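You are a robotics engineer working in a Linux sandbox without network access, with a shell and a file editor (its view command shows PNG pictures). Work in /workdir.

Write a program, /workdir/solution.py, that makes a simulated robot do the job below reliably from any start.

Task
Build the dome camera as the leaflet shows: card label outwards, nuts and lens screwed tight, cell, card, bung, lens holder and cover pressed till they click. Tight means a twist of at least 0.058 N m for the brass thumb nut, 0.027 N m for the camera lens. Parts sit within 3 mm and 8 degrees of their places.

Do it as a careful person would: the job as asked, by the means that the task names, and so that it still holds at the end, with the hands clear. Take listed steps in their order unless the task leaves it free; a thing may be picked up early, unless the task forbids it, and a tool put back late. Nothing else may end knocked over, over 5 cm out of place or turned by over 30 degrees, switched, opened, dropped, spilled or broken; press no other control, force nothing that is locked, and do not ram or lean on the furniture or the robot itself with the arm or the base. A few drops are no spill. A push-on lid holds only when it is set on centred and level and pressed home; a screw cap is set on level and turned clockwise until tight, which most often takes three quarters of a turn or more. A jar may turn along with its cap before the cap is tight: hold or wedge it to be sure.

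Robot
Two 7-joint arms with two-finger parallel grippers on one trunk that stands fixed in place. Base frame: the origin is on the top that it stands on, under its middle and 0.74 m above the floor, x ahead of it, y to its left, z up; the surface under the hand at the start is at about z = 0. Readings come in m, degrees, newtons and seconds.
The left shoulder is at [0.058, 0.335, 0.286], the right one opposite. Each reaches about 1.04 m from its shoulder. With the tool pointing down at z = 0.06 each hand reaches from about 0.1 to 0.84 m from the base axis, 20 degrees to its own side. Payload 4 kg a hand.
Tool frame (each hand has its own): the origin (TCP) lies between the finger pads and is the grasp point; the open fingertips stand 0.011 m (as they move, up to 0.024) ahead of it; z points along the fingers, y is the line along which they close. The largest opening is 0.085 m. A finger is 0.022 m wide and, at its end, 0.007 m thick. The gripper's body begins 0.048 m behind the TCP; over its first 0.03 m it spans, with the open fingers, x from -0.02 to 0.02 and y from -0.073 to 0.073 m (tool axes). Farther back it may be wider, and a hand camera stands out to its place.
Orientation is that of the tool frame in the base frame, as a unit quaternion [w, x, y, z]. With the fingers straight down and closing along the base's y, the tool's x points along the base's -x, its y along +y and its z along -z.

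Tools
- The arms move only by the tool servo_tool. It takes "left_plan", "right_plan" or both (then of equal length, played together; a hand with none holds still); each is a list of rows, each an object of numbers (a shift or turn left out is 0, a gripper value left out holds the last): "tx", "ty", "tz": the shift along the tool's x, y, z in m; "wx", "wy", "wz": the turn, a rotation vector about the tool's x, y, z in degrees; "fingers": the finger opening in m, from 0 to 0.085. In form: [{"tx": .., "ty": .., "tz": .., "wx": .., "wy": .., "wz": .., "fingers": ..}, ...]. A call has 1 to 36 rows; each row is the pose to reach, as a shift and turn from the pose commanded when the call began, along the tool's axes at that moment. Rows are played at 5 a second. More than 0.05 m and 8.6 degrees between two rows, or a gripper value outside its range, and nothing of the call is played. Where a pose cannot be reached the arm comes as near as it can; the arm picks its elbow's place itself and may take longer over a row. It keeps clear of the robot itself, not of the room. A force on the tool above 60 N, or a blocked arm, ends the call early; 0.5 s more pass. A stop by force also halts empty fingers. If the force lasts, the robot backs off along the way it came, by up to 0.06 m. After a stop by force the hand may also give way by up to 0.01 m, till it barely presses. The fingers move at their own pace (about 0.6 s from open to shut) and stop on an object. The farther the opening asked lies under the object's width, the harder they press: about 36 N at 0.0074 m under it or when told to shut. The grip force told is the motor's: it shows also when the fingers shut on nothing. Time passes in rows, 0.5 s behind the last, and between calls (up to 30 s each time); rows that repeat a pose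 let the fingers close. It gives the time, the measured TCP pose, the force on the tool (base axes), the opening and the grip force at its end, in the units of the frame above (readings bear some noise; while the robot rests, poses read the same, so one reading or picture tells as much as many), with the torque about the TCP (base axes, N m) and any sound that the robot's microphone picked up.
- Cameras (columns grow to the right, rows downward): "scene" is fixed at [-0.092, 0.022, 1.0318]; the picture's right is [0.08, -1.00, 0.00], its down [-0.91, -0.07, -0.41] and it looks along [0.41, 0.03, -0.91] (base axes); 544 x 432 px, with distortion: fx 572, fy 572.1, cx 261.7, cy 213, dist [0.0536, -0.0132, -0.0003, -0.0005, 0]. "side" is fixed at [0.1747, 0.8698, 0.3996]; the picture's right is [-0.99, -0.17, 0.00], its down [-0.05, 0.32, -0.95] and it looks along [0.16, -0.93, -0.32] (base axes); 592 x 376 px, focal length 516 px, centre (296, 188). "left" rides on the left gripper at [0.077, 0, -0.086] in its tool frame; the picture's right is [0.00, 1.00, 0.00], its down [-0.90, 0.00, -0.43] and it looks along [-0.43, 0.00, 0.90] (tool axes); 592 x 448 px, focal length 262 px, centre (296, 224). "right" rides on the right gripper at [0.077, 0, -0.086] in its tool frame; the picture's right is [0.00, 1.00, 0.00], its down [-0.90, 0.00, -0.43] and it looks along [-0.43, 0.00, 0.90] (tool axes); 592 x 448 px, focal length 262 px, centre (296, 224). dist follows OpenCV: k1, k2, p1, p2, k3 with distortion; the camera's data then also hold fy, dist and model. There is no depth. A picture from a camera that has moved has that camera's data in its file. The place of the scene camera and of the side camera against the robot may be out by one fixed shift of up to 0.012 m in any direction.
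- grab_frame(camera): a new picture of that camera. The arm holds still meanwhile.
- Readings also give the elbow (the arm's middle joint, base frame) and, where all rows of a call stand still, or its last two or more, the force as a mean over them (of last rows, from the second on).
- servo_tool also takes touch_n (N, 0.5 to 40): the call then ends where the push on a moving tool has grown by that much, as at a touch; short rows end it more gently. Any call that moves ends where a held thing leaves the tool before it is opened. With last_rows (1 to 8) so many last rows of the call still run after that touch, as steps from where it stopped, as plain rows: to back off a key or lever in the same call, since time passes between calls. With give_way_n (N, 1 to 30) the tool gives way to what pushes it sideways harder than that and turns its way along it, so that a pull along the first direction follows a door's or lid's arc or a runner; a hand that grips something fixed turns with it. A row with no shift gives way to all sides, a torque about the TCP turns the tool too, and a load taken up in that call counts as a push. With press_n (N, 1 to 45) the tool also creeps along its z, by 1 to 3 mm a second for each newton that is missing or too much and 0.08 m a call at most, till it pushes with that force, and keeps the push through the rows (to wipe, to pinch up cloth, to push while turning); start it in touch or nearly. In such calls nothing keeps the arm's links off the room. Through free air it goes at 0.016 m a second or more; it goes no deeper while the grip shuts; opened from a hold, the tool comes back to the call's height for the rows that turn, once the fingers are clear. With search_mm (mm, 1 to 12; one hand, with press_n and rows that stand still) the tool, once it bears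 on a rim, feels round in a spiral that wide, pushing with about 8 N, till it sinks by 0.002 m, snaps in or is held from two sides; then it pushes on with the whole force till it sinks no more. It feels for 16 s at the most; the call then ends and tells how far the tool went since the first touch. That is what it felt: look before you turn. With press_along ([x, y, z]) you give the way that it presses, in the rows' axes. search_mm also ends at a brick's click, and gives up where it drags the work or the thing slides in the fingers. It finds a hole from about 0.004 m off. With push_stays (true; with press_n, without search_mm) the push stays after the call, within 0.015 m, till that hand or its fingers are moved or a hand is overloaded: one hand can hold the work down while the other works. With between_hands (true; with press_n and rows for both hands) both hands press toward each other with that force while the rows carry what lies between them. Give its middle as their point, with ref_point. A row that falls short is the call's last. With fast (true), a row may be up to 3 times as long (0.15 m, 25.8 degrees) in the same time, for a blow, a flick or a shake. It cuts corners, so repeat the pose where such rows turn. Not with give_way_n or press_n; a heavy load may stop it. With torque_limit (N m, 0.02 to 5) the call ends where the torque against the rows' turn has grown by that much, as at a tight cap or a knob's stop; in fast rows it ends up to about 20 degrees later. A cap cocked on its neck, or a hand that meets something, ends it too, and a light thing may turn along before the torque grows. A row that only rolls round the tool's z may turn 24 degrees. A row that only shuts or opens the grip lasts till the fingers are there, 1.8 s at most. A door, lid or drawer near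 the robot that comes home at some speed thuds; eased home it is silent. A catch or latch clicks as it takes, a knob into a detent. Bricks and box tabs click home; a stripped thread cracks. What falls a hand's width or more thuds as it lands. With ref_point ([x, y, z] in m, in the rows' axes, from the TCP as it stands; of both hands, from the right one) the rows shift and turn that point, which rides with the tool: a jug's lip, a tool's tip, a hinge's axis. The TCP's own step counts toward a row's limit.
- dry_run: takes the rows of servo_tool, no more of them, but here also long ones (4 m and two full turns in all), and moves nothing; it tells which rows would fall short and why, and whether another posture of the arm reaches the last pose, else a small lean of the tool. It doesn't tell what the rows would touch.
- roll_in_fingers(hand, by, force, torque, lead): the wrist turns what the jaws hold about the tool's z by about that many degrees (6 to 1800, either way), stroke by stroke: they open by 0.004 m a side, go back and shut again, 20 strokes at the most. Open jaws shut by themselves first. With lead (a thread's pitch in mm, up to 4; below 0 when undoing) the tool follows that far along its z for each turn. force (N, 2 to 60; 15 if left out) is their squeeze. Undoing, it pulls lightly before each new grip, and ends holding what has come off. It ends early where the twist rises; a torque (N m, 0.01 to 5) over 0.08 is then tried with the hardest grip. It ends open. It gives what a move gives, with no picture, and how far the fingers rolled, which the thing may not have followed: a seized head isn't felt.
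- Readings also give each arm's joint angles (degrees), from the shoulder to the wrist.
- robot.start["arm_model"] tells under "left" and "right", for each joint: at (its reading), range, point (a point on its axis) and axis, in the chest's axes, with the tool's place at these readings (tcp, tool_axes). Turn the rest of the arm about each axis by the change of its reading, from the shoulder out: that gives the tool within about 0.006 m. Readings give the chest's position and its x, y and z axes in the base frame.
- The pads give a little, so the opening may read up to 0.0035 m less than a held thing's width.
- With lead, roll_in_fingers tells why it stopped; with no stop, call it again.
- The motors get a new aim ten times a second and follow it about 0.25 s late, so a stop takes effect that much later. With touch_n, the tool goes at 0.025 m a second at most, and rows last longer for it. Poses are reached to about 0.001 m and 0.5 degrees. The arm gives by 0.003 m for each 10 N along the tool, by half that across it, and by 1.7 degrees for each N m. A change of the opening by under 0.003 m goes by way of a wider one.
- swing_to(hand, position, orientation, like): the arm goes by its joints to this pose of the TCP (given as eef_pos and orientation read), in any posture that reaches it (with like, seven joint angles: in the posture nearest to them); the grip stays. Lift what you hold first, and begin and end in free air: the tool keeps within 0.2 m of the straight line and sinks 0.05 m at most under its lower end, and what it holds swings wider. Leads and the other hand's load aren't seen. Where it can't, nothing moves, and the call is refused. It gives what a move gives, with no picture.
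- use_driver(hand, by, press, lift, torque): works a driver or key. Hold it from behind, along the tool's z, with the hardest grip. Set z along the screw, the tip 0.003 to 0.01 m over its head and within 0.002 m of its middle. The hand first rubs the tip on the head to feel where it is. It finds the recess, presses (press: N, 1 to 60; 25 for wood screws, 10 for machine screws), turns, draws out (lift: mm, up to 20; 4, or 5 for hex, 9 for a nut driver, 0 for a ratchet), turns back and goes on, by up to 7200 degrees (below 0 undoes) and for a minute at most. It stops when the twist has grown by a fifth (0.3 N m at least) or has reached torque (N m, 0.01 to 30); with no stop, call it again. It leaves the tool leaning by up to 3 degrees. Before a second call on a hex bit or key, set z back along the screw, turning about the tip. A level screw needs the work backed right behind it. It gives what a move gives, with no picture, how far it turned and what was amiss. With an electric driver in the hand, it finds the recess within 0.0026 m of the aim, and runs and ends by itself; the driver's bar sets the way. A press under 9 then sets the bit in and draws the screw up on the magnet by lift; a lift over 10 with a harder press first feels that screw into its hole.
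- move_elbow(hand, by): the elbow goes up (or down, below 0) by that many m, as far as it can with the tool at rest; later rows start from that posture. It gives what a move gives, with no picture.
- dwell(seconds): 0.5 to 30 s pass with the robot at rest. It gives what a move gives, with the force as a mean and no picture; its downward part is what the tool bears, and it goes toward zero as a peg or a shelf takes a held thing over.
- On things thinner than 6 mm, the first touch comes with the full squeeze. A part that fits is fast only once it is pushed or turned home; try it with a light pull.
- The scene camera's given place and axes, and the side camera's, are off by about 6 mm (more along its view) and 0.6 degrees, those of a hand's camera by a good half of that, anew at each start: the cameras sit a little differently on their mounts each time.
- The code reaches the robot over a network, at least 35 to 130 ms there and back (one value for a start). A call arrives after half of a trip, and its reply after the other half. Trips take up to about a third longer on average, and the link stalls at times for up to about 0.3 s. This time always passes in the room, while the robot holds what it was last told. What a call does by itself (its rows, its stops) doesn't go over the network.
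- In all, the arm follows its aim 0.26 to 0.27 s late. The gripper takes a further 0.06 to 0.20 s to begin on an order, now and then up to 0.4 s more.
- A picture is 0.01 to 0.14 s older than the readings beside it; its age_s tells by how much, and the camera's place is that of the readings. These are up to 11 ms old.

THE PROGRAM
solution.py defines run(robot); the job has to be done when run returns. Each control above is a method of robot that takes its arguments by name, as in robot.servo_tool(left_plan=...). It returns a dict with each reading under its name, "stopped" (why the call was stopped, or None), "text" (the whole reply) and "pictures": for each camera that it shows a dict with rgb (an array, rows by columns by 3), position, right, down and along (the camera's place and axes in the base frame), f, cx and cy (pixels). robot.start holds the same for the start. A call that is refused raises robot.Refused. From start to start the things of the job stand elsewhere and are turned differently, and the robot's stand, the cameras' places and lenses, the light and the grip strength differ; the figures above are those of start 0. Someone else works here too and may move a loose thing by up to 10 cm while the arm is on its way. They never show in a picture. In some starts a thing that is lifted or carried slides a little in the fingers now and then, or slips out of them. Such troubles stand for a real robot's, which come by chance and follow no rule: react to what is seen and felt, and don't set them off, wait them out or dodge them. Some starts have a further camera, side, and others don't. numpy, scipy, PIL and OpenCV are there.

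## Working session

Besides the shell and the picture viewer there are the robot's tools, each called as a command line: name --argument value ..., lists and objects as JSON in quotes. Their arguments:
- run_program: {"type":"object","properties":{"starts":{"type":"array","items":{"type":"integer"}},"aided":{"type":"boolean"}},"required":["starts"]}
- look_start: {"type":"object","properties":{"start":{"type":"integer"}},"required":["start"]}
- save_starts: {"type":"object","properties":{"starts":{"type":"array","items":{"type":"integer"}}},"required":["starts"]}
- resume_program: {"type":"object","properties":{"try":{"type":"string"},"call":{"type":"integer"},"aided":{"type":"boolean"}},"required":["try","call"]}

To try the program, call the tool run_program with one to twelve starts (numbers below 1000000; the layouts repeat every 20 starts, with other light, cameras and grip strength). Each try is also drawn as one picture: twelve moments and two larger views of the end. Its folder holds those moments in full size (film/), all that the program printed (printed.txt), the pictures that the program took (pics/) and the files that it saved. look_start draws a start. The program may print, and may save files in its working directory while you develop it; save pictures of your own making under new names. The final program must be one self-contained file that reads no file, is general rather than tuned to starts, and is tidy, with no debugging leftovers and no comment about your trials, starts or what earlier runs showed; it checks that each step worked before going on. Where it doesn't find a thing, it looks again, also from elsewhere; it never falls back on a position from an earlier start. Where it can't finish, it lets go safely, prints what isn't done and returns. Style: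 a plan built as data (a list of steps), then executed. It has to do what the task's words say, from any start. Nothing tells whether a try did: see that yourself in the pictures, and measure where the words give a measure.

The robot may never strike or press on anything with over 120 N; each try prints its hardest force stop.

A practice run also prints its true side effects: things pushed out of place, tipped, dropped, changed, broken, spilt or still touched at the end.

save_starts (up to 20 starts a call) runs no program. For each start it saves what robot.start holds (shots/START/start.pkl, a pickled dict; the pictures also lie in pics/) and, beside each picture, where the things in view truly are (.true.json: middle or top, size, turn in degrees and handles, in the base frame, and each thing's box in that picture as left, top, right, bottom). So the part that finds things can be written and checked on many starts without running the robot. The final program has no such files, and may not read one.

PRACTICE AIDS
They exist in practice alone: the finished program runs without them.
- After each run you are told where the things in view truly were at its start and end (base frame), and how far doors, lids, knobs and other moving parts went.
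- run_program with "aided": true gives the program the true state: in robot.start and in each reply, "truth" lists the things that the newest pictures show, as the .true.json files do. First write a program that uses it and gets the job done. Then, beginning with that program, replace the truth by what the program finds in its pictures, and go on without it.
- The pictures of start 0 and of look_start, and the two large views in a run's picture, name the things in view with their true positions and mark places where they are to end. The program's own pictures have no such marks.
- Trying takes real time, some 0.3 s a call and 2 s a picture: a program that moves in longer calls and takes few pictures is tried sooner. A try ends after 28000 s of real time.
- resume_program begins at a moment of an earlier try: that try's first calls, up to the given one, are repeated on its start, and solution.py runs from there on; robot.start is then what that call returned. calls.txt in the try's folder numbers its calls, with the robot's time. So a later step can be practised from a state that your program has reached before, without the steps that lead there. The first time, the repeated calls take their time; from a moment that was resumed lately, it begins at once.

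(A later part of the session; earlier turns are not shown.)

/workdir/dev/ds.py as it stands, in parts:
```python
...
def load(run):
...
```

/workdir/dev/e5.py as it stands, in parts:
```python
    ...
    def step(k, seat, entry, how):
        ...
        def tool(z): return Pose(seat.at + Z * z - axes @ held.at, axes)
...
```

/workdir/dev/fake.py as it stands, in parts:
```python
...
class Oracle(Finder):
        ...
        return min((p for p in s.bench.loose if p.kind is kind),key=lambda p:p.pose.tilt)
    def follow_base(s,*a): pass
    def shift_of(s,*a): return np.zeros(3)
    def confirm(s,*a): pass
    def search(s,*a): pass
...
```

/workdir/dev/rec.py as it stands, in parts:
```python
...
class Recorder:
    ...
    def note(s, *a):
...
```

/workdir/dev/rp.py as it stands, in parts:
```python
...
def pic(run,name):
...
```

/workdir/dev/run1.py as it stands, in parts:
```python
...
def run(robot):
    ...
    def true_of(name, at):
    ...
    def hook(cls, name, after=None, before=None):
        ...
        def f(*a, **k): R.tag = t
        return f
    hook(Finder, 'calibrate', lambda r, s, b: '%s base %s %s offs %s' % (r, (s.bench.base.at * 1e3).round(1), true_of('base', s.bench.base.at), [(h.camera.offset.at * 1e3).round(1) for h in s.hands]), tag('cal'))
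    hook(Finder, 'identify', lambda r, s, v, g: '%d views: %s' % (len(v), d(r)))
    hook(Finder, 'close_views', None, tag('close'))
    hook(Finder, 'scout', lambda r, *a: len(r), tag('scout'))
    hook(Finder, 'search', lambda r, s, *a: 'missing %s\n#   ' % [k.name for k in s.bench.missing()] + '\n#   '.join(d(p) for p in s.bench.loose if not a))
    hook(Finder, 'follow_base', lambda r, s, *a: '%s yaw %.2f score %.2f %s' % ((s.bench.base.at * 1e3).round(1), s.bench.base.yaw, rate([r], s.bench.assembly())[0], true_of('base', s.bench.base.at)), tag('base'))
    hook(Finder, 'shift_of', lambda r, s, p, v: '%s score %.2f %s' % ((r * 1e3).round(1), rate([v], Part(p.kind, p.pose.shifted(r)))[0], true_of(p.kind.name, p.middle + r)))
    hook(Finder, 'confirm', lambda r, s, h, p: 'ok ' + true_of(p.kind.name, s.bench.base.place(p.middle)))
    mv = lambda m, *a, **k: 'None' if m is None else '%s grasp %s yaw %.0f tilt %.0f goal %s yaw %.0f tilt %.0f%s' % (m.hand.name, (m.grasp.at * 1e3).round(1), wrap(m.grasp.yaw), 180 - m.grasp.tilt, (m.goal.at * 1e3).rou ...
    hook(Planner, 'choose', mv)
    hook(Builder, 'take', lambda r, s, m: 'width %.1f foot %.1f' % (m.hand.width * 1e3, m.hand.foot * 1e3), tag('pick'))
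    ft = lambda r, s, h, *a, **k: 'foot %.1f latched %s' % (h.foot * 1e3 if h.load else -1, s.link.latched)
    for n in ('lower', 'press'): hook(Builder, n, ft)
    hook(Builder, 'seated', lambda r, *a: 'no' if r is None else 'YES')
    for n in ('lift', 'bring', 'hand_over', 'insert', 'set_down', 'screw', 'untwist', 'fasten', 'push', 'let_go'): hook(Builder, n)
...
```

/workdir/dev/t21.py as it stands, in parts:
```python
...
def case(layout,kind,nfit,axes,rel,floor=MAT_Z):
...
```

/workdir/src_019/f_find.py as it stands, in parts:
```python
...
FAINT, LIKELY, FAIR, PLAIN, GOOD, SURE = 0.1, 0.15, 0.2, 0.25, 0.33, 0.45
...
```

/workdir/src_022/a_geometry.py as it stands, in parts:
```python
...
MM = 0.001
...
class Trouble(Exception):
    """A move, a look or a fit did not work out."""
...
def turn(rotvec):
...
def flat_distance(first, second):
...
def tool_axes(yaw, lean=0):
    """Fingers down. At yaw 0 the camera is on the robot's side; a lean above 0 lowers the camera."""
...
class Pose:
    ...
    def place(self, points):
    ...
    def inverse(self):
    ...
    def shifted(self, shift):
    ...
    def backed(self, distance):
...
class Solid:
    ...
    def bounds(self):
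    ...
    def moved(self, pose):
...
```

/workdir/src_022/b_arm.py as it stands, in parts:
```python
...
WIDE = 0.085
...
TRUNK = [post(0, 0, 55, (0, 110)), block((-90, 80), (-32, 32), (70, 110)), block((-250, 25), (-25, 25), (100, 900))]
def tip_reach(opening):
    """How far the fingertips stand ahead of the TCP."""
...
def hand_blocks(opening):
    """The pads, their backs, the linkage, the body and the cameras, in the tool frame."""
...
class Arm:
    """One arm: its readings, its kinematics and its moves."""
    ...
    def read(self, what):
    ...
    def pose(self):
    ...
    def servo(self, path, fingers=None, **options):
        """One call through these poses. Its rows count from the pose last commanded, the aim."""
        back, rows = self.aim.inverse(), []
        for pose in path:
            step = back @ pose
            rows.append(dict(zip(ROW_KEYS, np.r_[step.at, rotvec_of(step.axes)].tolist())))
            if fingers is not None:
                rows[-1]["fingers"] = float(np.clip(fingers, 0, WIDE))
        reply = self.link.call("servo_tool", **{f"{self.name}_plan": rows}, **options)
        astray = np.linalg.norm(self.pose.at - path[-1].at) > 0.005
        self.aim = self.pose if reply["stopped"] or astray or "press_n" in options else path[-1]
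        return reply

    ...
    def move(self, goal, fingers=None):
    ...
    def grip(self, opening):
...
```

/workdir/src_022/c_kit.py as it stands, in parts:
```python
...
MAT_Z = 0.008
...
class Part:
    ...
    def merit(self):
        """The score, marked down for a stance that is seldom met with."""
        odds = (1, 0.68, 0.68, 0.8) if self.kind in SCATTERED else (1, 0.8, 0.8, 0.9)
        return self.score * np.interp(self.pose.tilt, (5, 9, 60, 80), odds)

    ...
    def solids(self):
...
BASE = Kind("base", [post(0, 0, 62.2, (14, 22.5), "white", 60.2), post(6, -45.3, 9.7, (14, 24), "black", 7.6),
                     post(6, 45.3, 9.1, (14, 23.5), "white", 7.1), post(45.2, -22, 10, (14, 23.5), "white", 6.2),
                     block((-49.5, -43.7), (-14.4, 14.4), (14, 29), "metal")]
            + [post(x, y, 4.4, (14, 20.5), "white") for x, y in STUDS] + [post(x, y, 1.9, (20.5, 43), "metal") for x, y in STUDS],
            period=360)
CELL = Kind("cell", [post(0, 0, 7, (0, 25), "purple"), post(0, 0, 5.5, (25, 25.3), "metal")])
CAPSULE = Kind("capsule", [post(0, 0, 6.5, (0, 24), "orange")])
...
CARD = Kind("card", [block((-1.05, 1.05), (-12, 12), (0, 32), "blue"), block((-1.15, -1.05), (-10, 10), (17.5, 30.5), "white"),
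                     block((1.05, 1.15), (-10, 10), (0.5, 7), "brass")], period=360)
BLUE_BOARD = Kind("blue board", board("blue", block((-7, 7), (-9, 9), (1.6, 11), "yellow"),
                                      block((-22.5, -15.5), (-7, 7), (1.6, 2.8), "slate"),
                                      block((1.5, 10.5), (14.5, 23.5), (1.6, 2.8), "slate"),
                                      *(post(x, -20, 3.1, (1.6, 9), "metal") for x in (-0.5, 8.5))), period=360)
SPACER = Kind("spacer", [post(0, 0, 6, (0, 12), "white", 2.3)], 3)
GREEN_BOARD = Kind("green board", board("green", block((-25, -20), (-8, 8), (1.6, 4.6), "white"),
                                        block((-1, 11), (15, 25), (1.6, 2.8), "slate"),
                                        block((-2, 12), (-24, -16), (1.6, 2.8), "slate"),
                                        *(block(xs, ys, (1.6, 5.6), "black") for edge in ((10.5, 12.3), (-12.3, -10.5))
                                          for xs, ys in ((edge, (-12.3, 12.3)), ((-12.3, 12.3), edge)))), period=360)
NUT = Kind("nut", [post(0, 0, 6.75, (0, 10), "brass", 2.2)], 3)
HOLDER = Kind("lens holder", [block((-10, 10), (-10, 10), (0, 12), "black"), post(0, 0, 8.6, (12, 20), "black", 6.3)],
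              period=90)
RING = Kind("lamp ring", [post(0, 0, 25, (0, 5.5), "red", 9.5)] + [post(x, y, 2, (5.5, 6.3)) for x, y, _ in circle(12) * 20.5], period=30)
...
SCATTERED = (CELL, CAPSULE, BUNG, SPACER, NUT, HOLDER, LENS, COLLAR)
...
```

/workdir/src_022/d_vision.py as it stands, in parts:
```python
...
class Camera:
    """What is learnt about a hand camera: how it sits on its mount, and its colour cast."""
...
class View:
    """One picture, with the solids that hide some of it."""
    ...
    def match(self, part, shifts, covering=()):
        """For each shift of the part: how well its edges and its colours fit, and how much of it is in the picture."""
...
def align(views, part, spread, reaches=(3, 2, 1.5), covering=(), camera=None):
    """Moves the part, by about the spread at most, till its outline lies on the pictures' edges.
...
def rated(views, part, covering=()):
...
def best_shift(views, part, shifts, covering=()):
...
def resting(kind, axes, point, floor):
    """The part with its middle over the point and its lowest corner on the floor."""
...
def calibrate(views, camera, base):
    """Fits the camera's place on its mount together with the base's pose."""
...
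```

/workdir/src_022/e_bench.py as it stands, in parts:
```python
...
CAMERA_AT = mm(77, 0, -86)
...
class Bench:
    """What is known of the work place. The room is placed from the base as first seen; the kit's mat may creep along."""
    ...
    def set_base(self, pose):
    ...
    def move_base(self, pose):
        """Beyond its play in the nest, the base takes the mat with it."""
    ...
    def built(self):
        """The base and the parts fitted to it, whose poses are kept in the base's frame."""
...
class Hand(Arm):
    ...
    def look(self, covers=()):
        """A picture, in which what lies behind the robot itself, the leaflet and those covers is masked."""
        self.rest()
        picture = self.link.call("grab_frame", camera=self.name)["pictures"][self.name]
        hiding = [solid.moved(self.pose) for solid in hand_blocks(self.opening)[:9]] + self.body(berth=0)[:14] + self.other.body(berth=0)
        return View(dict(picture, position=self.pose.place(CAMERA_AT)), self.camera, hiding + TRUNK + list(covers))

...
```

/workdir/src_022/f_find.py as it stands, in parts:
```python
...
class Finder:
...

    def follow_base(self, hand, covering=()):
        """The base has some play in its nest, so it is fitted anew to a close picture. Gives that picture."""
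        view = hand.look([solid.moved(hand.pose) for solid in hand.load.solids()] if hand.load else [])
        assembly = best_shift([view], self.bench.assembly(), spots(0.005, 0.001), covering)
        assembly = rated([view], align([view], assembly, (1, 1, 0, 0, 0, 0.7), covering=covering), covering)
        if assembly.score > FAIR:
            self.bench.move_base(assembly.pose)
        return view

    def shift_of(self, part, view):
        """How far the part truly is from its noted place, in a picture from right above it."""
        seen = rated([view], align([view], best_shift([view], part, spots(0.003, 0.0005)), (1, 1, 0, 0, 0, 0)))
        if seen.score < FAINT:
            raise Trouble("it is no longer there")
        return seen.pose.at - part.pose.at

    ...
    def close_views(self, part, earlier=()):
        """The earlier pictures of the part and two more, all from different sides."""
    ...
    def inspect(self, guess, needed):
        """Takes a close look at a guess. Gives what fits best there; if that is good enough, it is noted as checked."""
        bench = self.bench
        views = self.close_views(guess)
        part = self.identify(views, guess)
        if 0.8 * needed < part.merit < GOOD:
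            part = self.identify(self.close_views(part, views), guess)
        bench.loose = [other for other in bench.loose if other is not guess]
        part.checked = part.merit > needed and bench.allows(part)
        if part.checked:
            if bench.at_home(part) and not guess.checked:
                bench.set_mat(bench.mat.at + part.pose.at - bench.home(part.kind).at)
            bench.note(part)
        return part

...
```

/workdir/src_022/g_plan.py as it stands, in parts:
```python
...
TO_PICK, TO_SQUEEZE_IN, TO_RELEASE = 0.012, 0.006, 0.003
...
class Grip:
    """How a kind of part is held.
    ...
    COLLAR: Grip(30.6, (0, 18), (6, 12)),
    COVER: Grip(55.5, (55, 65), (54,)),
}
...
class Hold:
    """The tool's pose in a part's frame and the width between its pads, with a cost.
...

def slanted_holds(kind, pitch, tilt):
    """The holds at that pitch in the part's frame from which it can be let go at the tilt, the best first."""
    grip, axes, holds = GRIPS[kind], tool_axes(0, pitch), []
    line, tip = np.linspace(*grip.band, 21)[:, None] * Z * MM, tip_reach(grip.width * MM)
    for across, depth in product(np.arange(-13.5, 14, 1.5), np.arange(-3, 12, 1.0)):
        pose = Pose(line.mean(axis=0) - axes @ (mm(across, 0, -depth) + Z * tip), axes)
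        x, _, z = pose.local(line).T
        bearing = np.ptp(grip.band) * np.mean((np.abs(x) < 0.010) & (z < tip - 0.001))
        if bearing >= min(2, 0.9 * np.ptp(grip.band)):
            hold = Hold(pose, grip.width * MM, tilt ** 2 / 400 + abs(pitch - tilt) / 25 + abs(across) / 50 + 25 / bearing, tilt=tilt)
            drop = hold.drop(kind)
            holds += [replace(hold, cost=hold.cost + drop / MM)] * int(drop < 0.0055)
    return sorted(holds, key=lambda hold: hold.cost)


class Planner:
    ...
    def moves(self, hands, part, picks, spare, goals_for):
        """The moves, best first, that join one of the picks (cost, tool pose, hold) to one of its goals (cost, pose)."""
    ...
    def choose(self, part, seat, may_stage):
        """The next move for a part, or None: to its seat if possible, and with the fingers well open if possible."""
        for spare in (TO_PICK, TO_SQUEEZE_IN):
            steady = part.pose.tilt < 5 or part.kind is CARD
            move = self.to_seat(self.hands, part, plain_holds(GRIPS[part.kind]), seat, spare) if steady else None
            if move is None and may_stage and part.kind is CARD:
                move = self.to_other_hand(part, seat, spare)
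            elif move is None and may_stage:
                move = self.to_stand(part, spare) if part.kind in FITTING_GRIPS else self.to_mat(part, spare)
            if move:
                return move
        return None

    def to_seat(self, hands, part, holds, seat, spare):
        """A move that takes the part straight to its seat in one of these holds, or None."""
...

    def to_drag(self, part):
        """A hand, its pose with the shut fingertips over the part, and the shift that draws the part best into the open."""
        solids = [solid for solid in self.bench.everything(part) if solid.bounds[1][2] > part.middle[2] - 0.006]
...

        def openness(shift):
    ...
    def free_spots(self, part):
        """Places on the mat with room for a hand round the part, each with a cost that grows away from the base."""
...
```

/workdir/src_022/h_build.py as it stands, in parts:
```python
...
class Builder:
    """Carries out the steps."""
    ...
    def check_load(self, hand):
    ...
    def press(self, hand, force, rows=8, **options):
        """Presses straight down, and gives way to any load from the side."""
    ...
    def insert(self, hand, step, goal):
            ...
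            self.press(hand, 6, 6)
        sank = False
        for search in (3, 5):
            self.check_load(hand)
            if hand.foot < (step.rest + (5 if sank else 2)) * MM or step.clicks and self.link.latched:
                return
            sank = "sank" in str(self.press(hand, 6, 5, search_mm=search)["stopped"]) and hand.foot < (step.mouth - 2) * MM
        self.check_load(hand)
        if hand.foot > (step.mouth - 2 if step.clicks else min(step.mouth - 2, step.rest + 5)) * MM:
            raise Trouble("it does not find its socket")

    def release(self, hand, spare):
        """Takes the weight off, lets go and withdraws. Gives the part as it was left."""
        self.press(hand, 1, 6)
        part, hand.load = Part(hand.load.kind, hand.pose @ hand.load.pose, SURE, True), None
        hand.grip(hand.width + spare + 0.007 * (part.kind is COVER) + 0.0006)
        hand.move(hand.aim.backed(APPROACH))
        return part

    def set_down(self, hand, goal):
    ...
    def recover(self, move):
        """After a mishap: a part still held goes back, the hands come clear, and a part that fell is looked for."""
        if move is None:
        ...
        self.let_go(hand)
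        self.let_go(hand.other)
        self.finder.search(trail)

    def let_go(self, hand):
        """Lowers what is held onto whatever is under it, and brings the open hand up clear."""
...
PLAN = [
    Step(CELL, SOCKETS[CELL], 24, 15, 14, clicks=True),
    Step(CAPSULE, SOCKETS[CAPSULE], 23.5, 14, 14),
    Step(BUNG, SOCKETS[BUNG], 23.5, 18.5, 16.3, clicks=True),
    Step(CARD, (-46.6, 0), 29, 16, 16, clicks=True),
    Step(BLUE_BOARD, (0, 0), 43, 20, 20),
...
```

View /workdir/v/crop.png

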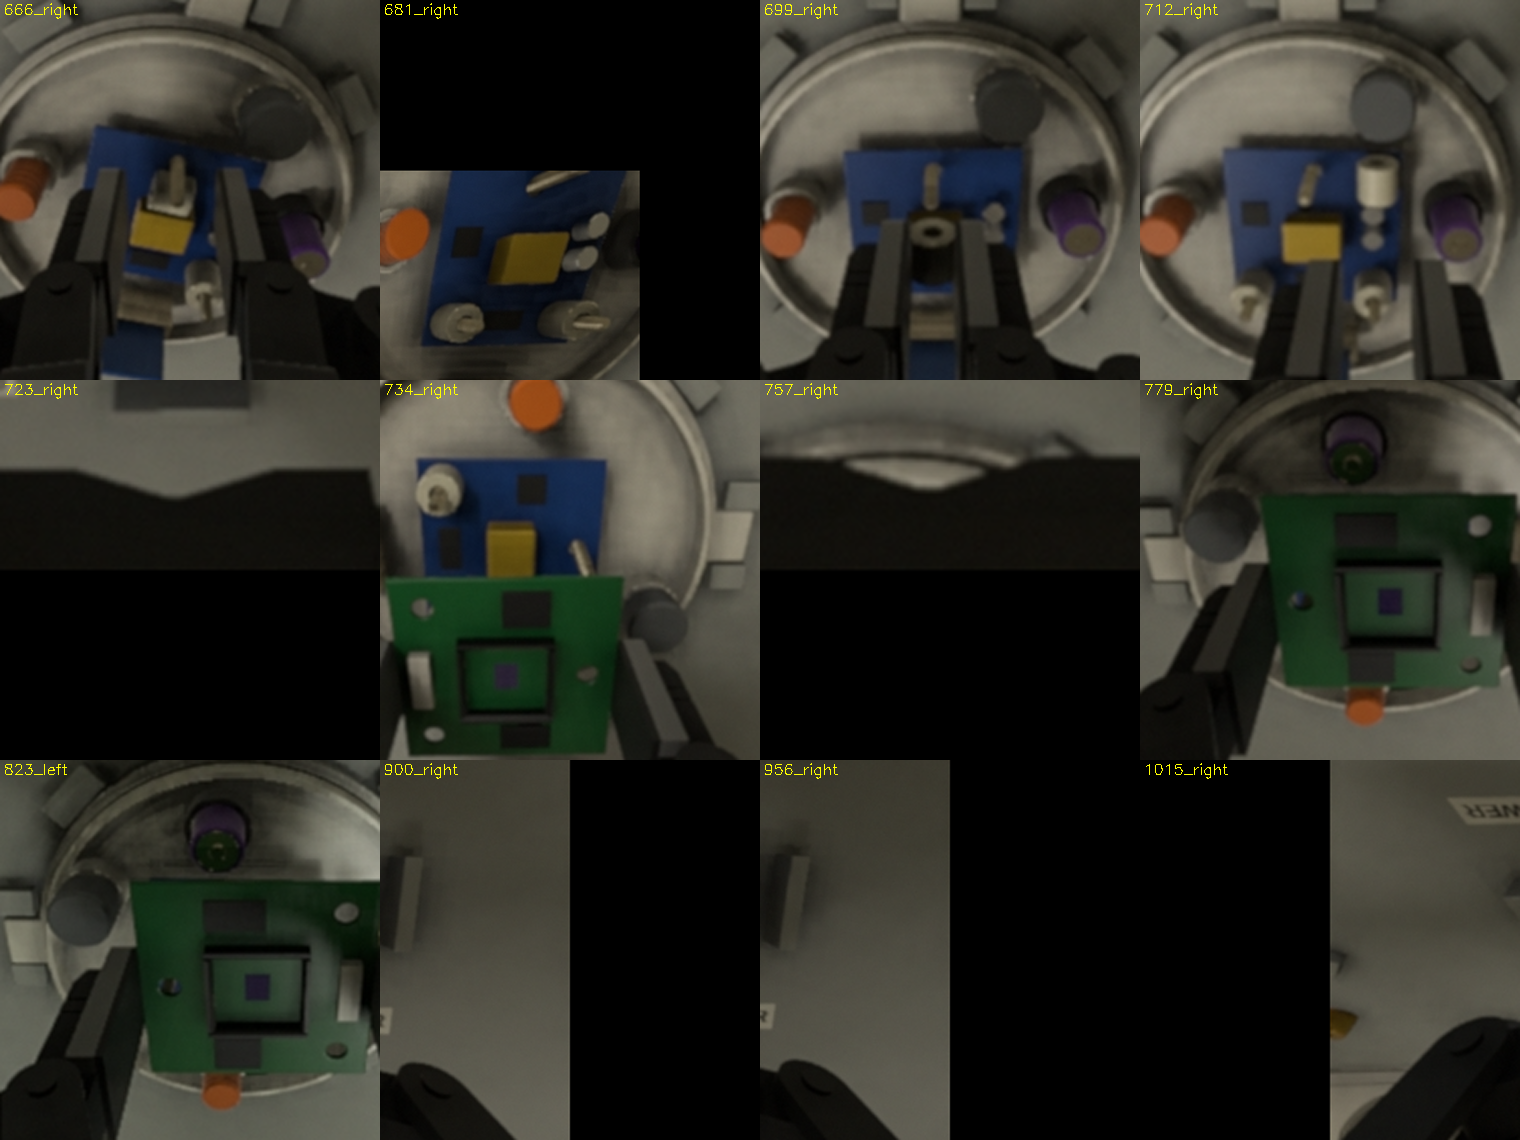

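```bash
cd /workdir; python - <<'E'
import json,glob,os,numpy as np
run='runs/022_start306'
fs=sorted((os.path.basename(p)[:-4] for p in glob.glob(run+'/pics/*.png') if not os.path.basename(p).startswith('000')),key=lambda n:int(n.split('_')[0]))
calls=[l.split() for l in open(run+'/calls.txt')];g=[c for c in calls if c[-1]=='grab_frame']
print(len(fs),len(g))
CA=np.array([[0, 1, 0], [-0.903, 0, -0.43], [-0.43, 0, 0.903]]).T
for n,c in zip(fs,g):
    if int(n.split('_')[0]) in(395,429,438,495,506,666,681,685,689,699,712,734,779):
        j=json.load(open(f'{run}/pics/{n}.json'));A=np.array([j[k] for k in('right','down','along')]).T@CA.T;print(n,c[:2],'tool',((np.array(j['position'])-A@[.077,0,-.086])*1e3).round(1),'yaw %.0f'%(np.degrees(np.arctan2(A[1,1],A[0,1]))-90))
E
awk '$1>=640 && $1<=680' runs/022_start306/calls.txt | tr '\n' ';' | sed 's/servo_tool/sv/g; s/grab_frame/PIC/g; s/ s / /g'; echo; grep -h "search_mm" runs/019_*/log.txt runs/021_*/log.txt | grep -o "hand): [^;]*;\|went since the first touch[^;|]*" | sed 's/[-0-9.]\+/N/g' | sort | uniq -c | sort -rn | head -20;  grep -h "search_mm" runs/021_start204/log.txt | tail -4 | cut -c1-700
```

```text
160 160
395_right ['354', '601.8'] tool [ 250.2 -140.6   88. ] yaw -165
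429_right ['387', '642.5'] tool [ 250.  -101.3   85.7] yaw -45
438_right ['395', '659.5'] tool [ 247.5 -102.6  106.7] yaw -45
495_right ['450', '735.5'] tool [ 290.2 -119.9   87.4] yaw -180
506_right ['461', '753.3'] tool [ 285.7 -119.7  114.2] yaw -180
666_right ['613', '1119.4'] tool [ 289.5 -118.5   63. ] yaw -165
681_right ['628', '1138.8'] tool [178.8 -29.1  72.1] yaw -180
685_right ['632', '1144.5'] tool [187.1 -38.1  71.6] yaw -90
689_right ['636', '1149.0'] tool [183.5 -30.3  49.4] yaw -90
699_right ['646', '1160.4'] tool [ 288.3 -120.7   87.9] yaw -180
712_right ['658', '1193.9'] tool [ 286.7 -140.1  107.5] yaw -179
734_right ['680', '1236.5'] tool [ 266.5 -139.6   76.9] yaw -90
779_right ['723', '1337.0'] tool [ 265.8 -137.5   75.7] yaw 90
640 1153.3 sv;641 1154.7 sv;642 1155.5 sv;643 1158.4 sv;644 1159.3 sv;645 1160.4 dwell;646 1160.4 PIC;647 1162.1 sv;648 1163.0 sv;649 1163.8 sv;650 1164.6 sv;651 1166.0 sv;652 1180.0 sv;653 1188.7 sv;654 1190.5 sv;655 1191.8 sv;656 1192.8 sv;657 1193.9 dwell;658 1193.9 PIC;659 1197.9 sv;660 1199.0 dwell;661 1199.1 PIC;662 1202.3 sv;663 1203.8 sv;664 1204.8 dwell;665 1204.9 PIC;666 1221.1 sv;667 1222.2 sv;668 1223.2 dwell;669 1223.3 PIC;670 1224.3 sv;671 1225.4 sv;672 1226.2 sv;673 1227.0 sv;674 1227.8 sv;675 1229.8 sv;676 1231.2 sv;677 1232.0 sv;678 1235.3 sv;679 1236.4 dwell;680 1236.5 PIC;
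    290 hand): it sank and bears again, or is held from two sides;
    145 went since the first touch: [N, N, N] 
     56 went since the first touch': [N, N, N], 'stopped in row N (left hand)': 'it sank and bears again, or is held from two sides
     50 went since the first touch': [N, N, N], 'stopped in row N (right hand)': 'it sank and bears again, or is held from two sides
     19 went since the first touch': [N, N, N], 'heard': 'snap', 'stopped in row N (right hand)': 'it sank and bears again, or is held from two sides
     14 went since the first touch': [N, N, N]} the left tool went since the first touch: [N, N, N]
     13 went since the first touch': [N, N, N], 'heard': 'snap', 'stopped in row N (left hand)': 'it sank and bears again, or is held from two sides
      8 went since the first touch': [N, N, N]} the right tool went since the first touch: [N, N, N]
      6 went since the first touch': [N, N, N], 'heard': 'pop'} the left tool went since the first touch: [N, N, N] 
      5 went since the first touch': [N, N, N], 'heard': 'pop', 'stopped in row N (right hand)': 'it sank and bears again, or is held from two sides
      3 went since the first touch': [N, N, N], 'heard': 'pop'} the right tool went since the first touch: [N, N, N] 
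      2 went since the first touch': [N, N, N], 'heard': 'pop', 'stopped in row N (left hand)': 'it sank and bears again, or is held from two sides
1114 t2725 servo l 5 {'press_n': 6, 'press_along': [-0.003999984000064002, -0.0, 0.9999920000320003], 'search_mm': 3} p [301.5 -68.   85.8] yaw 179.1 tilt 0.2 F [-4.5, -0.9, 6.8] Tz 0.02 op 20.0 g 40 j3 1 j7 -57  {'the left tool went since the first touch': [0.0011, 0.0017, 0.0001]} the left tool went since the first touch: [0.0011, 0.0017, 0.0001]
1708 t3898 servo r 5 {'press_n': 6, 'press_along': [0.00097192904917941, -0.0017478724053144124, 0.9999980001459895], 'search_mm': 3} p [326.9 -72.3  87.9] yaw -121.0 tilt 0.2 F [0.4, -3.2, 6.3] Tz 0.05 op 20.3 g 40 j3 -47 j7 -25  {'the right tool went since the first touch': [-0.0028, 0.0003, -0.0055]} the right tool went since the first touch: [-0.0028, 0.0003, -0.0055]
1709 t3915 servo r 5 {'press_n': 6, 'press_along': [0.0019700330741325048, -0.0034835950701123564, 0.9999919917354709], 'search_mm': 5} p [329.5 -68.9  88.8] yaw -120.0 tilt 0.3 F [0.2, -2.1, 5.6] Tz 0.03 op 19.8 g 40 j3 -46 j7 -23  {'the right tool went since the first touch': [0.0024, 0.0033, 0.001]} the right tool went since the first touch: [0.0024, 0.0033, 0.001]
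1718 t3927 servo r 5 {'press_n': 6, 'press_along': [-0.002000080003200128, 0.003464138565542622, 0.9999919996799872], 'search_mm': 3} p [293.2 -66.   91.8] yaw -120.0 tilt 0.3 F [0.2, -1.3, 1.7] Tz 0.0 op 19.8 g 40 j3 -46 j7 -27 stopped in row 5 (right hand): it sank and bears again, or is held from two sides; the commanded pose is now the measured one {'the right tool went since the first touch': [0.0003, 0.0002, -0.0084], 'stopped in row 5 (right hand)': 'it sank and bears again, or is held from two sides; the commanded pose is now the measured one'} the right tool went since the first touch: [0.0003, 0.0002, -0.0084] | stopped in row 5 (right hand): it sank and bears again, or is held fro
```

```bash
cd /workdir; python - <<'E'
import re
def sub(f,a,b):
    s=open(f).read();assert s.count(a)==1,(f,a,s.count(a));open(f,'w').write(s.replace(a,b))
sub('src/c_kit.py','''        odds = (1, 0.68, 0.68, 0.8) if self.kind in SCATTERED else (1, 0.8, 0.8, 0.9)
        return self.score * np.interp(self.pose.tilt, (5, 9, 60, 80), odds)''','''        odds = (1, 0.68, 0.68, 0.97, 0.97, 0.8) if self.kind in SCATTERED else (1, 0.8, 0.8, 0.9, 0.9, 0.9)
        return self.score * np.interp(self.pose.tilt, (5, 9, 60, 80, 100, 120), odds)''')
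sub('src/f_find.py','if 0.8 * needed < part.merit < GOOD:','if 0.8 * needed < part.merit < SURE:')
sub('src/f_find.py','''        """The base has some play in its nest, so it is fitted anew to a close picture. Gives that picture."""
        view = hand.look([solid.moved(hand.pose) for solid in hand.load.solids()] if hand.load else [])
        assembly = best_shift([view], self.bench.assembly(), spots(0.005, 0.001), covering)
        assembly = rated([view], align([view], assembly, (1, 1, 0, 0, 0, 0.7), covering=covering), covering)
        if assembly.score > FAIR:
            self.bench.move_base(assembly.pose)
        return view
''','''        """The base has play in its nest and may be dragged along, so it is fitted anew to a close picture. Gives that picture."""
        view = hand.look([solid.moved(hand.pose) for solid in hand.load.solids()] if hand.load else [])
        fits = [best_shift([view], self.bench.assembly(), spots(reach, 0.001), covering) for reach in (0.005, 0.015)]
        near, far = (rated([view], align([view], part, (1, 1, 0, 0, 0, 0.7), covering=covering), covering) for part in fits)
        if far.score > max(PLAIN, near.score + 0.1):
            self.bench.move_base(far.pose)
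        elif near.score > FAIR:
            self.bench.move_base(near.pose)
        return view
''')
sub('src/h_build.py','''        sank = False
        for search in (3, 5):
            self.check_load(hand)
            if hand.foot < (step.rest + (5 if sank else 2)) * MM or step.clicks and self.link.latched:
                return
            sank = "sank" in str(self.press(hand, 6, 5, search_mm=search)["stopped"]) and hand.foot < (step.mouth - 2) * MM
        self.check_load(hand)
        if hand.foot > (step.mouth - 2 if step.clicks else min(step.mouth - 2, step.rest + 5)) * MM:
            raise Trouble("it does not find its socket")
''','''        sank = False
        for search in (3, 5):
            self.check_load(hand)
            if hand.foot < (step.rest + (5 if sank else 2)) * MM or step.clicks and self.link.latched:
                return
            sank = "sank" in str(self.press(hand, 6, 5, search_mm=search)["stopped"]) and hand.foot < (step.mouth - 2) * MM
            if not (step.clicks and self.link.latched):
                self.check_aim(hand, goal)
        if hand.foot > (step.mouth - 2 if step.clicks else min(step.mouth - 2, step.rest + 5)) * MM:
            raise Trouble("it does not find its socket")

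    def check_aim(self, hand, goal):
        """Feeling about may drag the base along, or lead the held part away from its socket. A picture tells which."""
        self.check_load(hand)
        self.finder.follow_base(hand)
        if flat_distance(hand.pose.place(hand.load.pose.at), self.bench.base.place(goal.at)) > 0.0055:
            raise Trouble("it has strayed from its socket")
''')
sub('src/g_plan.py','COVER: Grip(55.5, (55, 65), (54,)),','COVER: Grip(55.5, (55, 65), (54,), 360, tuple(range(0, 360, 15))),')
sub('src/g_plan.py','''            if move:
                return move
        return None

    def to_seat''','''            if move:
                return move
        return self.by_ends(part) if may_stage and part.kind in SCATTERED else None

    def to_seat''')
sub('src/g_plan.py','''    def to_drag(self, part):''','''    def by_ends(self, part):
        """A move that takes a lying part by its ends and lays it on a free spot of the mat; or None."""
        picks = [(hold, part.pose @ hold.pose) for hold in end_holds(part.kind)]
        picks = [(hold.cost + (180 - pose.tilt) / 4, pose, hold) for hold, pose in picks if pose.tilt > 140]
        spots = self.free_spots(part)

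        def goals_for(hand, hold):
            return [(cost, self.bench.base.inverse() @ resting(part.kind, tool_axes(yaw) @ hold.pose.axes.T, spot, MAT_Z).pose)
                    for cost, spot in spots for yaw in range(0, 360, 30)]

        return next((replace(move, staging=True) for move in self.moves(self.hands, part, picks, TO_SQUEEZE_IN, goals_for)), None)

    def to_drag(self, part):''')
sub('src/g_plan.py','''def slanted_holds(kind, pitch, tilt):''','''def end_holds(kind):
    """The holds of a part by its two ends, from all round."""
    return [Hold(Pose(Z * kind.height / 2, turn(Z * roll) @ turn(X * side)).backed(tip_reach(kind.height) - past * MM), kind.height, 3 - past)
            for past, roll, side in product((3, 0, -2), range(0, 360, 15), (90, -90))]


def slanted_holds(kind, pitch, tilt):''')
E
./build; cat dev/t21.py
```

```text
2042 solution.py
# planner on hand-made odd poses
from fake import *
import fake
fake.Finder=Oracle;Hand.look=lambda *a:None
def case(layout,kind,nfit,axes,rel,floor=MAT_Z):
    f=Fake(layout);Oracle.fake=f;B=Builder(f);B.finder.survey();b=B.bench
    b.fitted=[Part(s.kind,s.seat) for s in PLAN[:nfit]];b.loose=[p for p in b.loose if p.kind is not kind and p.kind not in [s.kind for s in PLAN[:nfit]]]
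    p=resting(kind,axes,f.b+mm(*rel,0),floor);b.loose.append(p);t=time.time();m=B.planner.choose(p,PLAN[nfit].seat,True)
    if m: print(kind.name,rel,'z %.0f'%(p.middle[2]*1e3),m.hand.name,'tool tilt %.0f'%(180-m.grasp.tilt),'staging',m.staging,'relay',bool(m.relay),'seat tool tilt %.0f'%(180-(m.goal@m.hold.pose).tilt),'allowed',b.allows(p),'cpu %.1f'%(time.time()-t))
    else:
        try: h,pose,sh=B.planner.to_drag(p);print(kind.name,rel,'DRAG',h.name,pose.at-f.b,sh,'allowed',b.allows(p),'cpu %.1f'%(time.time()-t))
        except Trouble as e: print(kind.name,rel,e)
case(1,RING,13,turn(X*46),(9,-67))
case(9,RING,13,turn(X*46),(4,-66))
case(9,RING,13,turn(X*46),(4,-78))
case(14,CARD,3,turn(X*90),(-55,221))
case(14,CARD,3,turn(X*-90),(-55,221))
case(8,CARD,3,turn(X*90),(-54,255))
case(11,CARD,3,turn(Z*90)@turn(Y*45)@turn(X*90),(-65,225))
case(11,CARD,3,turn(Y*90),(-65,220))
case(11,CARD,3,turn(X*180),(-65,180))
case(2,BLUE_BOARD,4,turn(X*-25),(10,88))
case(2,GREEN_BOARD,8,turn(X*15),(15,215))
```

```bash
cd /workdir; cat > dev/t24.py <<'E'
from rp import *
import re
for d in sys.argv[1:]:
    run=d.split('/')[-1];f=open(f'runs/{run}/meta.pkl','rb');pickle.load(f);M=[]
    try:
        while 1: M.append(pickle.load(f))
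    except EOFError: pass
    fs=sorted((os.path.basename(p)[:-4] for p in glob.glob(f'runs/{run}/pics/*.png') if not os.path.basename(p).startswith('000')),key=lambda n:int(n.split('_')[0]))
    L=open(f'runs/{run}/log.txt').read().split('\n')
    base=[float(x)/1e3 for x in re.search(r'calibrate True base \[(.*?)\]','\n'.join(L))[1].split()]
    cams={h:Camera() for h in('left','right')}
    def tool_of(i):
        m=M[i];h=m['camera'];r=m['reading'];return Pose(np.array(r[h+'_eef_pos']),Rotation.from_quat(np.roll(r[h+'_orientation'],-1)).as_matrix())
    def V(i,extra=[]):
        m=M[i];h=m['camera'];r=m['reading'];tool=tool_of(i)
        return View(dict(pic(run,fs[i]),position=tool.place(CAMERA_AT)),cams[h],[s.moved(tool) for s in hand_blocks(r[h+'_opening'])[:9]]+TRUNK+extra)
    V(0);V(1)
    for h in cams: calibrate([V(i) for i,m in enumerate(M) if m['tag']=='cal' and m['camera']==h],cams[h],Part(BASE,Pose(np.array(base))))
    B=Bench();B.set_base(Pose(np.array(base)));res=[]
    for l in L:
        if l.startswith('# === STEP'): k=int(l.split()[3])
        if ' PIC ' in l: i=int(l.split()[2])
        m=re.match(r'# follow_base \[(.*?)\] yaw (\S+)',l)
        if m:
            B.base=Pose(np.array([float(x)/1e3 for x in m[1].split()]),turn(Z*float(m[2])));B.fitted=[Part(s.kind,s.seat) for s in PLAN[:k]];st=PLAN[k]
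            held=M[i]['reading'][M[i]['camera']+'_finger_force']>5;top=max(s.bounds[1][2] for s in B.built())
            p=Part(st.kind,(B.base@st.seat).shifted(Z*(top+.011-st.height*MM)*held));v=V(i,p.solids() if held else []);cov=[] if held else p.solids()
            t0=time.time();fits=[best_shift([v],B.assembly(),spots(r,.001),cov) for r in(.005,.015)]
            near,far=(rated([v],align([v],q,(1,1,0,0,0,.7),covering=cov),cov) for q in fits)
            res.append('%d%s %.2f'%(k,'h'*held,near.score)+(' FAR %.2f %.0fmm'%(far.score,1e3*flat_distance(far.pose.at,B.base.at)))*bool(flat_distance(far.pose.at,near.pose.at)>.001))
    print(run,'; '.join(res),'cpu %.1f'%(time.time()-t0),flush=True)
E
cat >> dev/t21.py <<'E'
E
cat > dev/t25.py <<'E'
exec(open('/workdir/dev/t21.py').read().split('case(1,RING')[0])
case(6,SPACER,7,turn(X*90),(13,0),.0216)
case(6,SPACER,7,turn(Y*90),(19,-21),.0216)
case(6,SPACER,7,turn(X*90),(191.5,220),0)
case(6,NUT,9,turn(X*90),(-122,100),0)
case(6,NUT,9,turn(X*90),(40,20),.014)
case(6,CAPSULE,1,turn(X*90),(-122,100),0)
case(6,CELL,0,turn(X*90),(0,0),.014)
case(6,NUT,11,turn(X*90),(0,0),.0352)
E
cd dev; (python t24.py ../runs/019_start{3,6,10} ../runs/021_start{200,205} > /tmp/a.txt 2>&1 &); python t25.py; python t9.py 3 10 13 19 | grep -v "GRIP\|SET"; cat /tmp/a.txt
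```

```text
spacer (13, 0) z 28 left tool tilt 30 staging True relay False seat tool tilt 0 allowed True cpu 17.3
spacer (19, -21) z 28 right tool tilt 0 staging True relay False seat tool tilt 0 allowed True cpu 21.6
spacer (191.5, 220) DRAG right [0.1915 0.22   0.0382] [0.0125 0.0217 0.    ] allowed True cpu 4.6
nut (-122, 100) z 7 right tool tilt 0 staging True relay False seat tool tilt 0 allowed True cpu 3.1
nut (40, 20) z 21 left tool tilt 15 staging True relay False seat tool tilt 0 allowed True cpu 13.6
capsule (-122, 100) z 7 right tool tilt 0 staging True relay False seat tool tilt 0 allowed True cpu 3.6
cell (0, 0) z 21 left tool tilt 0 staging True relay False seat tool tilt 0 allowed True cpu 13.4
nut (0, 0) z 42 left tool tilt 0 staging True relay False seat tool tilt 0 allowed True cpu 21.7
  (made up nut )
=== 3
The dome camera is built.
cpu 50 sim 1287
=== 10
The dome camera is built.
cpu 49 sim 1281
=== 13
The dome camera is built.
cpu 33 sim 1228
=== 19
The dome camera is built.
cpu 22 sim 1180
019_start3 0h 0.63; 1h 0.44; 1 0.49; 2h 0.62; 3h 0.51; 4h 0.14; 4 0.55; 5h 0.58; 5 0.56; 6h 0.54; 6 0.55; 7h 0.47; 7 0.61; 8h 0.09; 8 0.43; 9h 0.45; 9 0.42; 10h 0.42; 10 0.43; 11h 0.39; 11 0.46; 12h 0.44; 13h 0.18; 13 0.44; 14h 0.43; 14 0.44; 15h 0.34; 15 0.42; 16h 0.00 FAR 0.00 21mm cpu 5.1
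019_start6 0h 0.65; 1h 0.63; 1 0.63; 2h 0.64; 3h 0.55; 4h 0.18; 4 0.59; 5h 0.62; 5 0.62; 6h 0.36; 6 0.57; 7h 0.52; 7 0.62; 8h 0.11; 8 0.50; 9h 0.47; 9 0.47; 10h 0.44; 10 0.45; 11h 0.40; 11 0.48; 12h 0.48; 13h 0.28; 13 0.47; 14h 0.42; 14 0.42; 15h 0.40; 15 0.46; 16h 0.00 FAR 0.00 21mm cpu 5.5
019_start10 0h 0.61; 1h 0.26; 1 0.40; 2h 0.55; 3h 0.49; 4h 0.15; 4 0.58; 5h 0.58; 5 0.58; 6h 0.34; 6 0.47; 7h 0.48; 7 0.59; 8h 0.12; 8 0.44; 9h 0.40; 9 0.48; 10h 0.42; 10 0.41; 11h 0.36; 11 0.41; 12h 0.38; 13h 0.23; 13 0.41; 14h 0.36; 14 0.42; 15h 0.32; 15 0.35; 16h 0.00 FAR 0.00 21mm cpu 5.7
```

```bash
cd /workdir; python - <<'E'
def sub(f,a,b):
    s=open(f).read();assert s.count(a)==1,(f,a,s.count(a));open(f,'w').write(s.replace(a,b))
s=open('src/f_find.py').read()
a=s.index('    def follow_base');b=s.index('    def shift_of')
s=s[:a]+'''    def fit_base(self, views, covering=()):
        """The base has play in its nest and may be dragged along, so it is fitted anew to close pictures."""
        fits = [best_shift(views, self.bench.assembly(), spots(reach, 0.001), covering) for reach in (0.005, 0.015)]
        near, far = (rated(views, align(views, part, (1, 1, 0, 0, 0, 0.7), covering=covering), covering) for part in fits)
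        if far.score > max(PLAIN, near.score + 0.1):
            self.bench.move_base(far.pose)
        elif near.score > FAIR:
            self.bench.move_base(near.pose)

    def follow_base(self, hand, covering=()):
        """Fits the base to a picture from where the hand is. Gives that picture."""
        view = hand.look([solid.moved(hand.pose) for solid in hand.load.solids()] if hand.load else [])
        self.fit_base([view], covering)
        return view

'''+s[b:]
open('src/f_find.py','w').write(s)
sub('src/h_build.py','''        """After a mishap: a part still held goes back, the hands come clear, and a part that fell is looked for."""''','''        """After a mishap: a part still held goes back, the hands come clear, and the base and a fallen part are looked for."""''')
sub('src/h_build.py','''        self.let_go(hand.other)
        self.finder.search(trail)''','''        self.let_go(hand.other)
        with suppress(Trouble):
            self.finder.fit_base(self.finder.close_views(self.bench.assembly()))
        self.finder.search(trail)''')
sub('dev/fake.py',"    def follow_base(s,*a): pass","    def follow_base(s,*a): pass\n    def fit_base(s,*a): pass\n    def close_views(s,*a): pass")
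sub('dev/run1.py',"    hook(Finder, 'shift_of'","    hook(Finder, 'fit_base', lambda r, s, v, *a: '%d %s %s' % (len(v), (s.bench.base.at * 1e3).round(1), true_of('blue board', s.bench.base.at + Z * .0255)))\n    hook(Planner, 'to_drag', lambda r, *a: 'DRAG %s' % r[2]); hook(Planner, 'by_ends', lambda r, *a: 'ENDS %s' % bool(r))\n    hook(Finder, 'shift_of'")
E
cat > dev/inj2.py <<'E'

PATIENCE = 750
def experiment(R, PLAN):
    PLAN[:] = [s for s in PLAN if s.kind in (CELL, CARD, BLUE_BOARD, SPACER, GREEN_BOARD, HOLDER, RING)]
def inject(R, note):
    rng = np.random.default_rng(int(abs(R.start['left_eef_pos'][0] * 1e4) + abs(R.start['right_eef_pos'][1] * 1e7)))
    todo = [CARD, RING, (SPACER, HOLDER)[rng.integers(2)]]; note('INJECT', [k.name for k in todo])
    armed = {}
    _bring, _play, _do = Builder.bring, Arm.play, Builder.do
    def drop(s):
        note('DROPPING', s.load.kind.name, (s.pose.at * 1e3).round()); s.grip(min(WIDE, s.width + 0.012)); s.grip(0)
        raise Trouble('injected drop')
    def bring(s, hand, goal, rise):
        k = hand.load.kind; late = k in todo and k in SCATTERED and flat_distance(goal.at, s.bench.base.at) < .04
        if k in todo and (late or k not in SCATTERED):
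            todo.remove(k)
            if not late: armed[hand] = int(rng.integers(1, 4 if k is RING else 7))
        try: _bring(s, hand, goal, rise)
        finally: armed.clear()
        if late:
            hand.move(hand.aim.shifted(turn(Z * rng.uniform(0, 360)) @ X * rng.uniform(.01, .05))); drop(hand)
    def play(s, path, fingers=None):
        if s in armed and path:
            if armed[s] > len(path):
                armed[s] -= len(path); return _play(s, path, fingers)
            _play(s, path[:armed.pop(s)], fingers); drop(s)
        return _play(s, path, fingers)
    def do(s, step):
        try: _do(s, step)
        except Trouble as e:
            if step.kind not in (CARD, SPACER): raise
            print(step.kind.name, 'FAILED', e); note('FAILED', step.kind.name); s.done.append(step); s.link.latched = True
            s.bench.loose = [p for p in s.bench.loose if p.kind is not CARD or step.kind is not CARD]; s.bench.fitted.append(Part(step.kind, step.seat))
    Builder.bring, Arm.play, Builder.do = bring, play, do
E
./build dev/rec.py dev/run1.py dev/inj2.py; (timeout 420 python dev/fakedev.py 2 > /tmp/fd.txt 2>&1 &); cd dev; timeout 420 python fake.py full 5 slip:cell 2>&1 | head -12 | cut -c1-200; cat /tmp/fd.txt | cut -c1-200; grep -c . /tmp/fd/log.txt; grep "CRASH\|fit_base\|TROUBLE" /tmp/fd/log.txt | head -20
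```

```text
2209 solution.py
=== layout 5 [0.32 0.03 0.  ]
  t 134 GRIP cell left bear 10.7 dy 0.3 tool tilt 0 part tilt 0
  t 136 ~~ slips cell
Trying the cell again: it slipped out of the fingers.
  t 181 GRIP cell left bear 13.1 dy -0.0 tool tilt 30 part tilt 90
  t 195 SET cell tilt 10 drop 0.1 tool tilt 50 [-0.05   -0.1201  0.0218]
  t 187 GRIP cell right bear 10.7 dy -0.3 tool tilt 0 part tilt 0
  t 201 FIT cell right err [ 0. -0.  1.] yaw 173 tilt 0
  t 216 GRIP card right bear 12.2 dy 0.2 tool tilt 0 part tilt 0
  t 221 SET card tilt 0 drop 44.2 tool tilt 0 [-0.0403  0.1111  0.0682]
Trying the card again: injected drop.
  t 250 GRIP card right bear 12.2 dy 0.0 tool tilt 0 part tilt 0
  t 262 FIT card right err [-0.  0.  0.] yaw 0 tilt 0
  t 279 GRIP blue board right bear 1.6 dy 0.1 tool tilt 0 part tilt 0
  t 292 FIT blue board right err [-0.  -0.1  0. ] yaw 0 tilt 0
  t 308 GRIP spacer right bear 8.0 dy -0.2 tool tilt 0 part tilt 0
  t 315 SET spacer tilt 0 drop 45.0 tool tilt 0 [-0.0142 -0.0381  0.065 ]
Trying the spacer again: injected drop.
  t 356 GRIP spacer right bear 4.0 dy -0.2 tool tilt 10 part tilt 0
  t 368 SET spacer tilt 0 drop 0.0 tool tilt 10 [ 0.1    -0.0601  0.014 ]
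  t 384 GRIP spacer right bear 8.0 dy -0.0 tool tilt 0 part tilt 0
  t 398 FIT spacer right err [ 0. -0.  0.] yaw -6 tilt 0
  t 425 GRIP spacer right bear 8.0 dy -0.2 tool tilt 0 part tilt 0
  t 440 FIT spacer right err [ 0.  -0.1  0. ] yaw 84 tilt 0
  t 456 GRIP spacer right bear 8.0 dy 0.0 tool tilt 0 part tilt 0
  t 469 FIT spacer right err [ 0.1 -0.   0. ] yaw 158 tilt 0
  t 484 GRIP green board right bear 1.6 dy 0.0 tool tilt 0 part tilt 0
  t 497 FIT green board right err [ 0.1 -0.   0.1] yaw -0 tilt 0
  t 514 GRIP lens holder right bear 10.3 dy 0.1 tool tilt 20 part tilt 0
  t 531 SET lens holder tilt 0 drop 0.0 tool tilt 20 [ 0.1    -0.0601  0.018 ]
  t 546 GRIP lens holder right bear 6.3 dy -0.0 tool tilt 0 part tilt 0
  t 558 FIT lens holder right err [0.3 0.1 0.3] yaw 90 tilt 0
  t 573 GRIP lamp ring right bear 5.0 dy -0.1 tool tilt 0 part tilt 0
  t 577 SET lamp ring tilt 0 drop 48.2 tool tilt 0 [ 0.013  -0.0919  0.0593]
Trying the lamp ring again: injected drop.
  t 614 GRIP lamp ring right bear 4.0 dy 0.1 tool tilt 0 part tilt 0
  t 626 FIT lamp ring right err [0.  0.1 0. ] yaw -0 tilt 0
The dome camera is built.
631.6383658229515
752
# fit_base 1 [320.1 -20.    0. ]  cpu 0.3
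# TROUBLE in travel : injected drop
# TROUBLE in bring : injected drop
# TROUBLE in insert : injected drop
# fit_base 2 [320. -20.   0.]  cpu 0.7
# fit_base 1 [320. -20.   0.]  cpu 0.5
# fit_base 1 [320. -20.   0.]  cpu 0.6
# fit_base 1 [320.  -19.9   0. ]  cpu 0.7
# TROUBLE in insert : injected drop
# fit_base 2 [320. -20.   0.]  cpu 2.0
# fit_base 1 [320.1 -20.    0. ]  cpu 0.8
# fit_base 1 [320.1 -20.    0. ]  cpu 0.8
# fit_base 1 [320.  -20.1   0. ]  cpu 0.8
# fit_base 1 [320.  -20.1   0. ]  cpu 0.8
# fit_base 1 [320.1 -20.    0. ]  cpu 0.9
# fit_base 1 [320.1 -20.    0. ]  cpu 0.9
# fit_base 1 [320.1 -20.    0. ]  cpu 1.0
# fit_base 1 [320.  -19.9   0. ]  cpu 1.2
# fit_base 1 [320.1 -20.    0. ]  cpu 1.6
# TROUBLE in travel : injected drop
```

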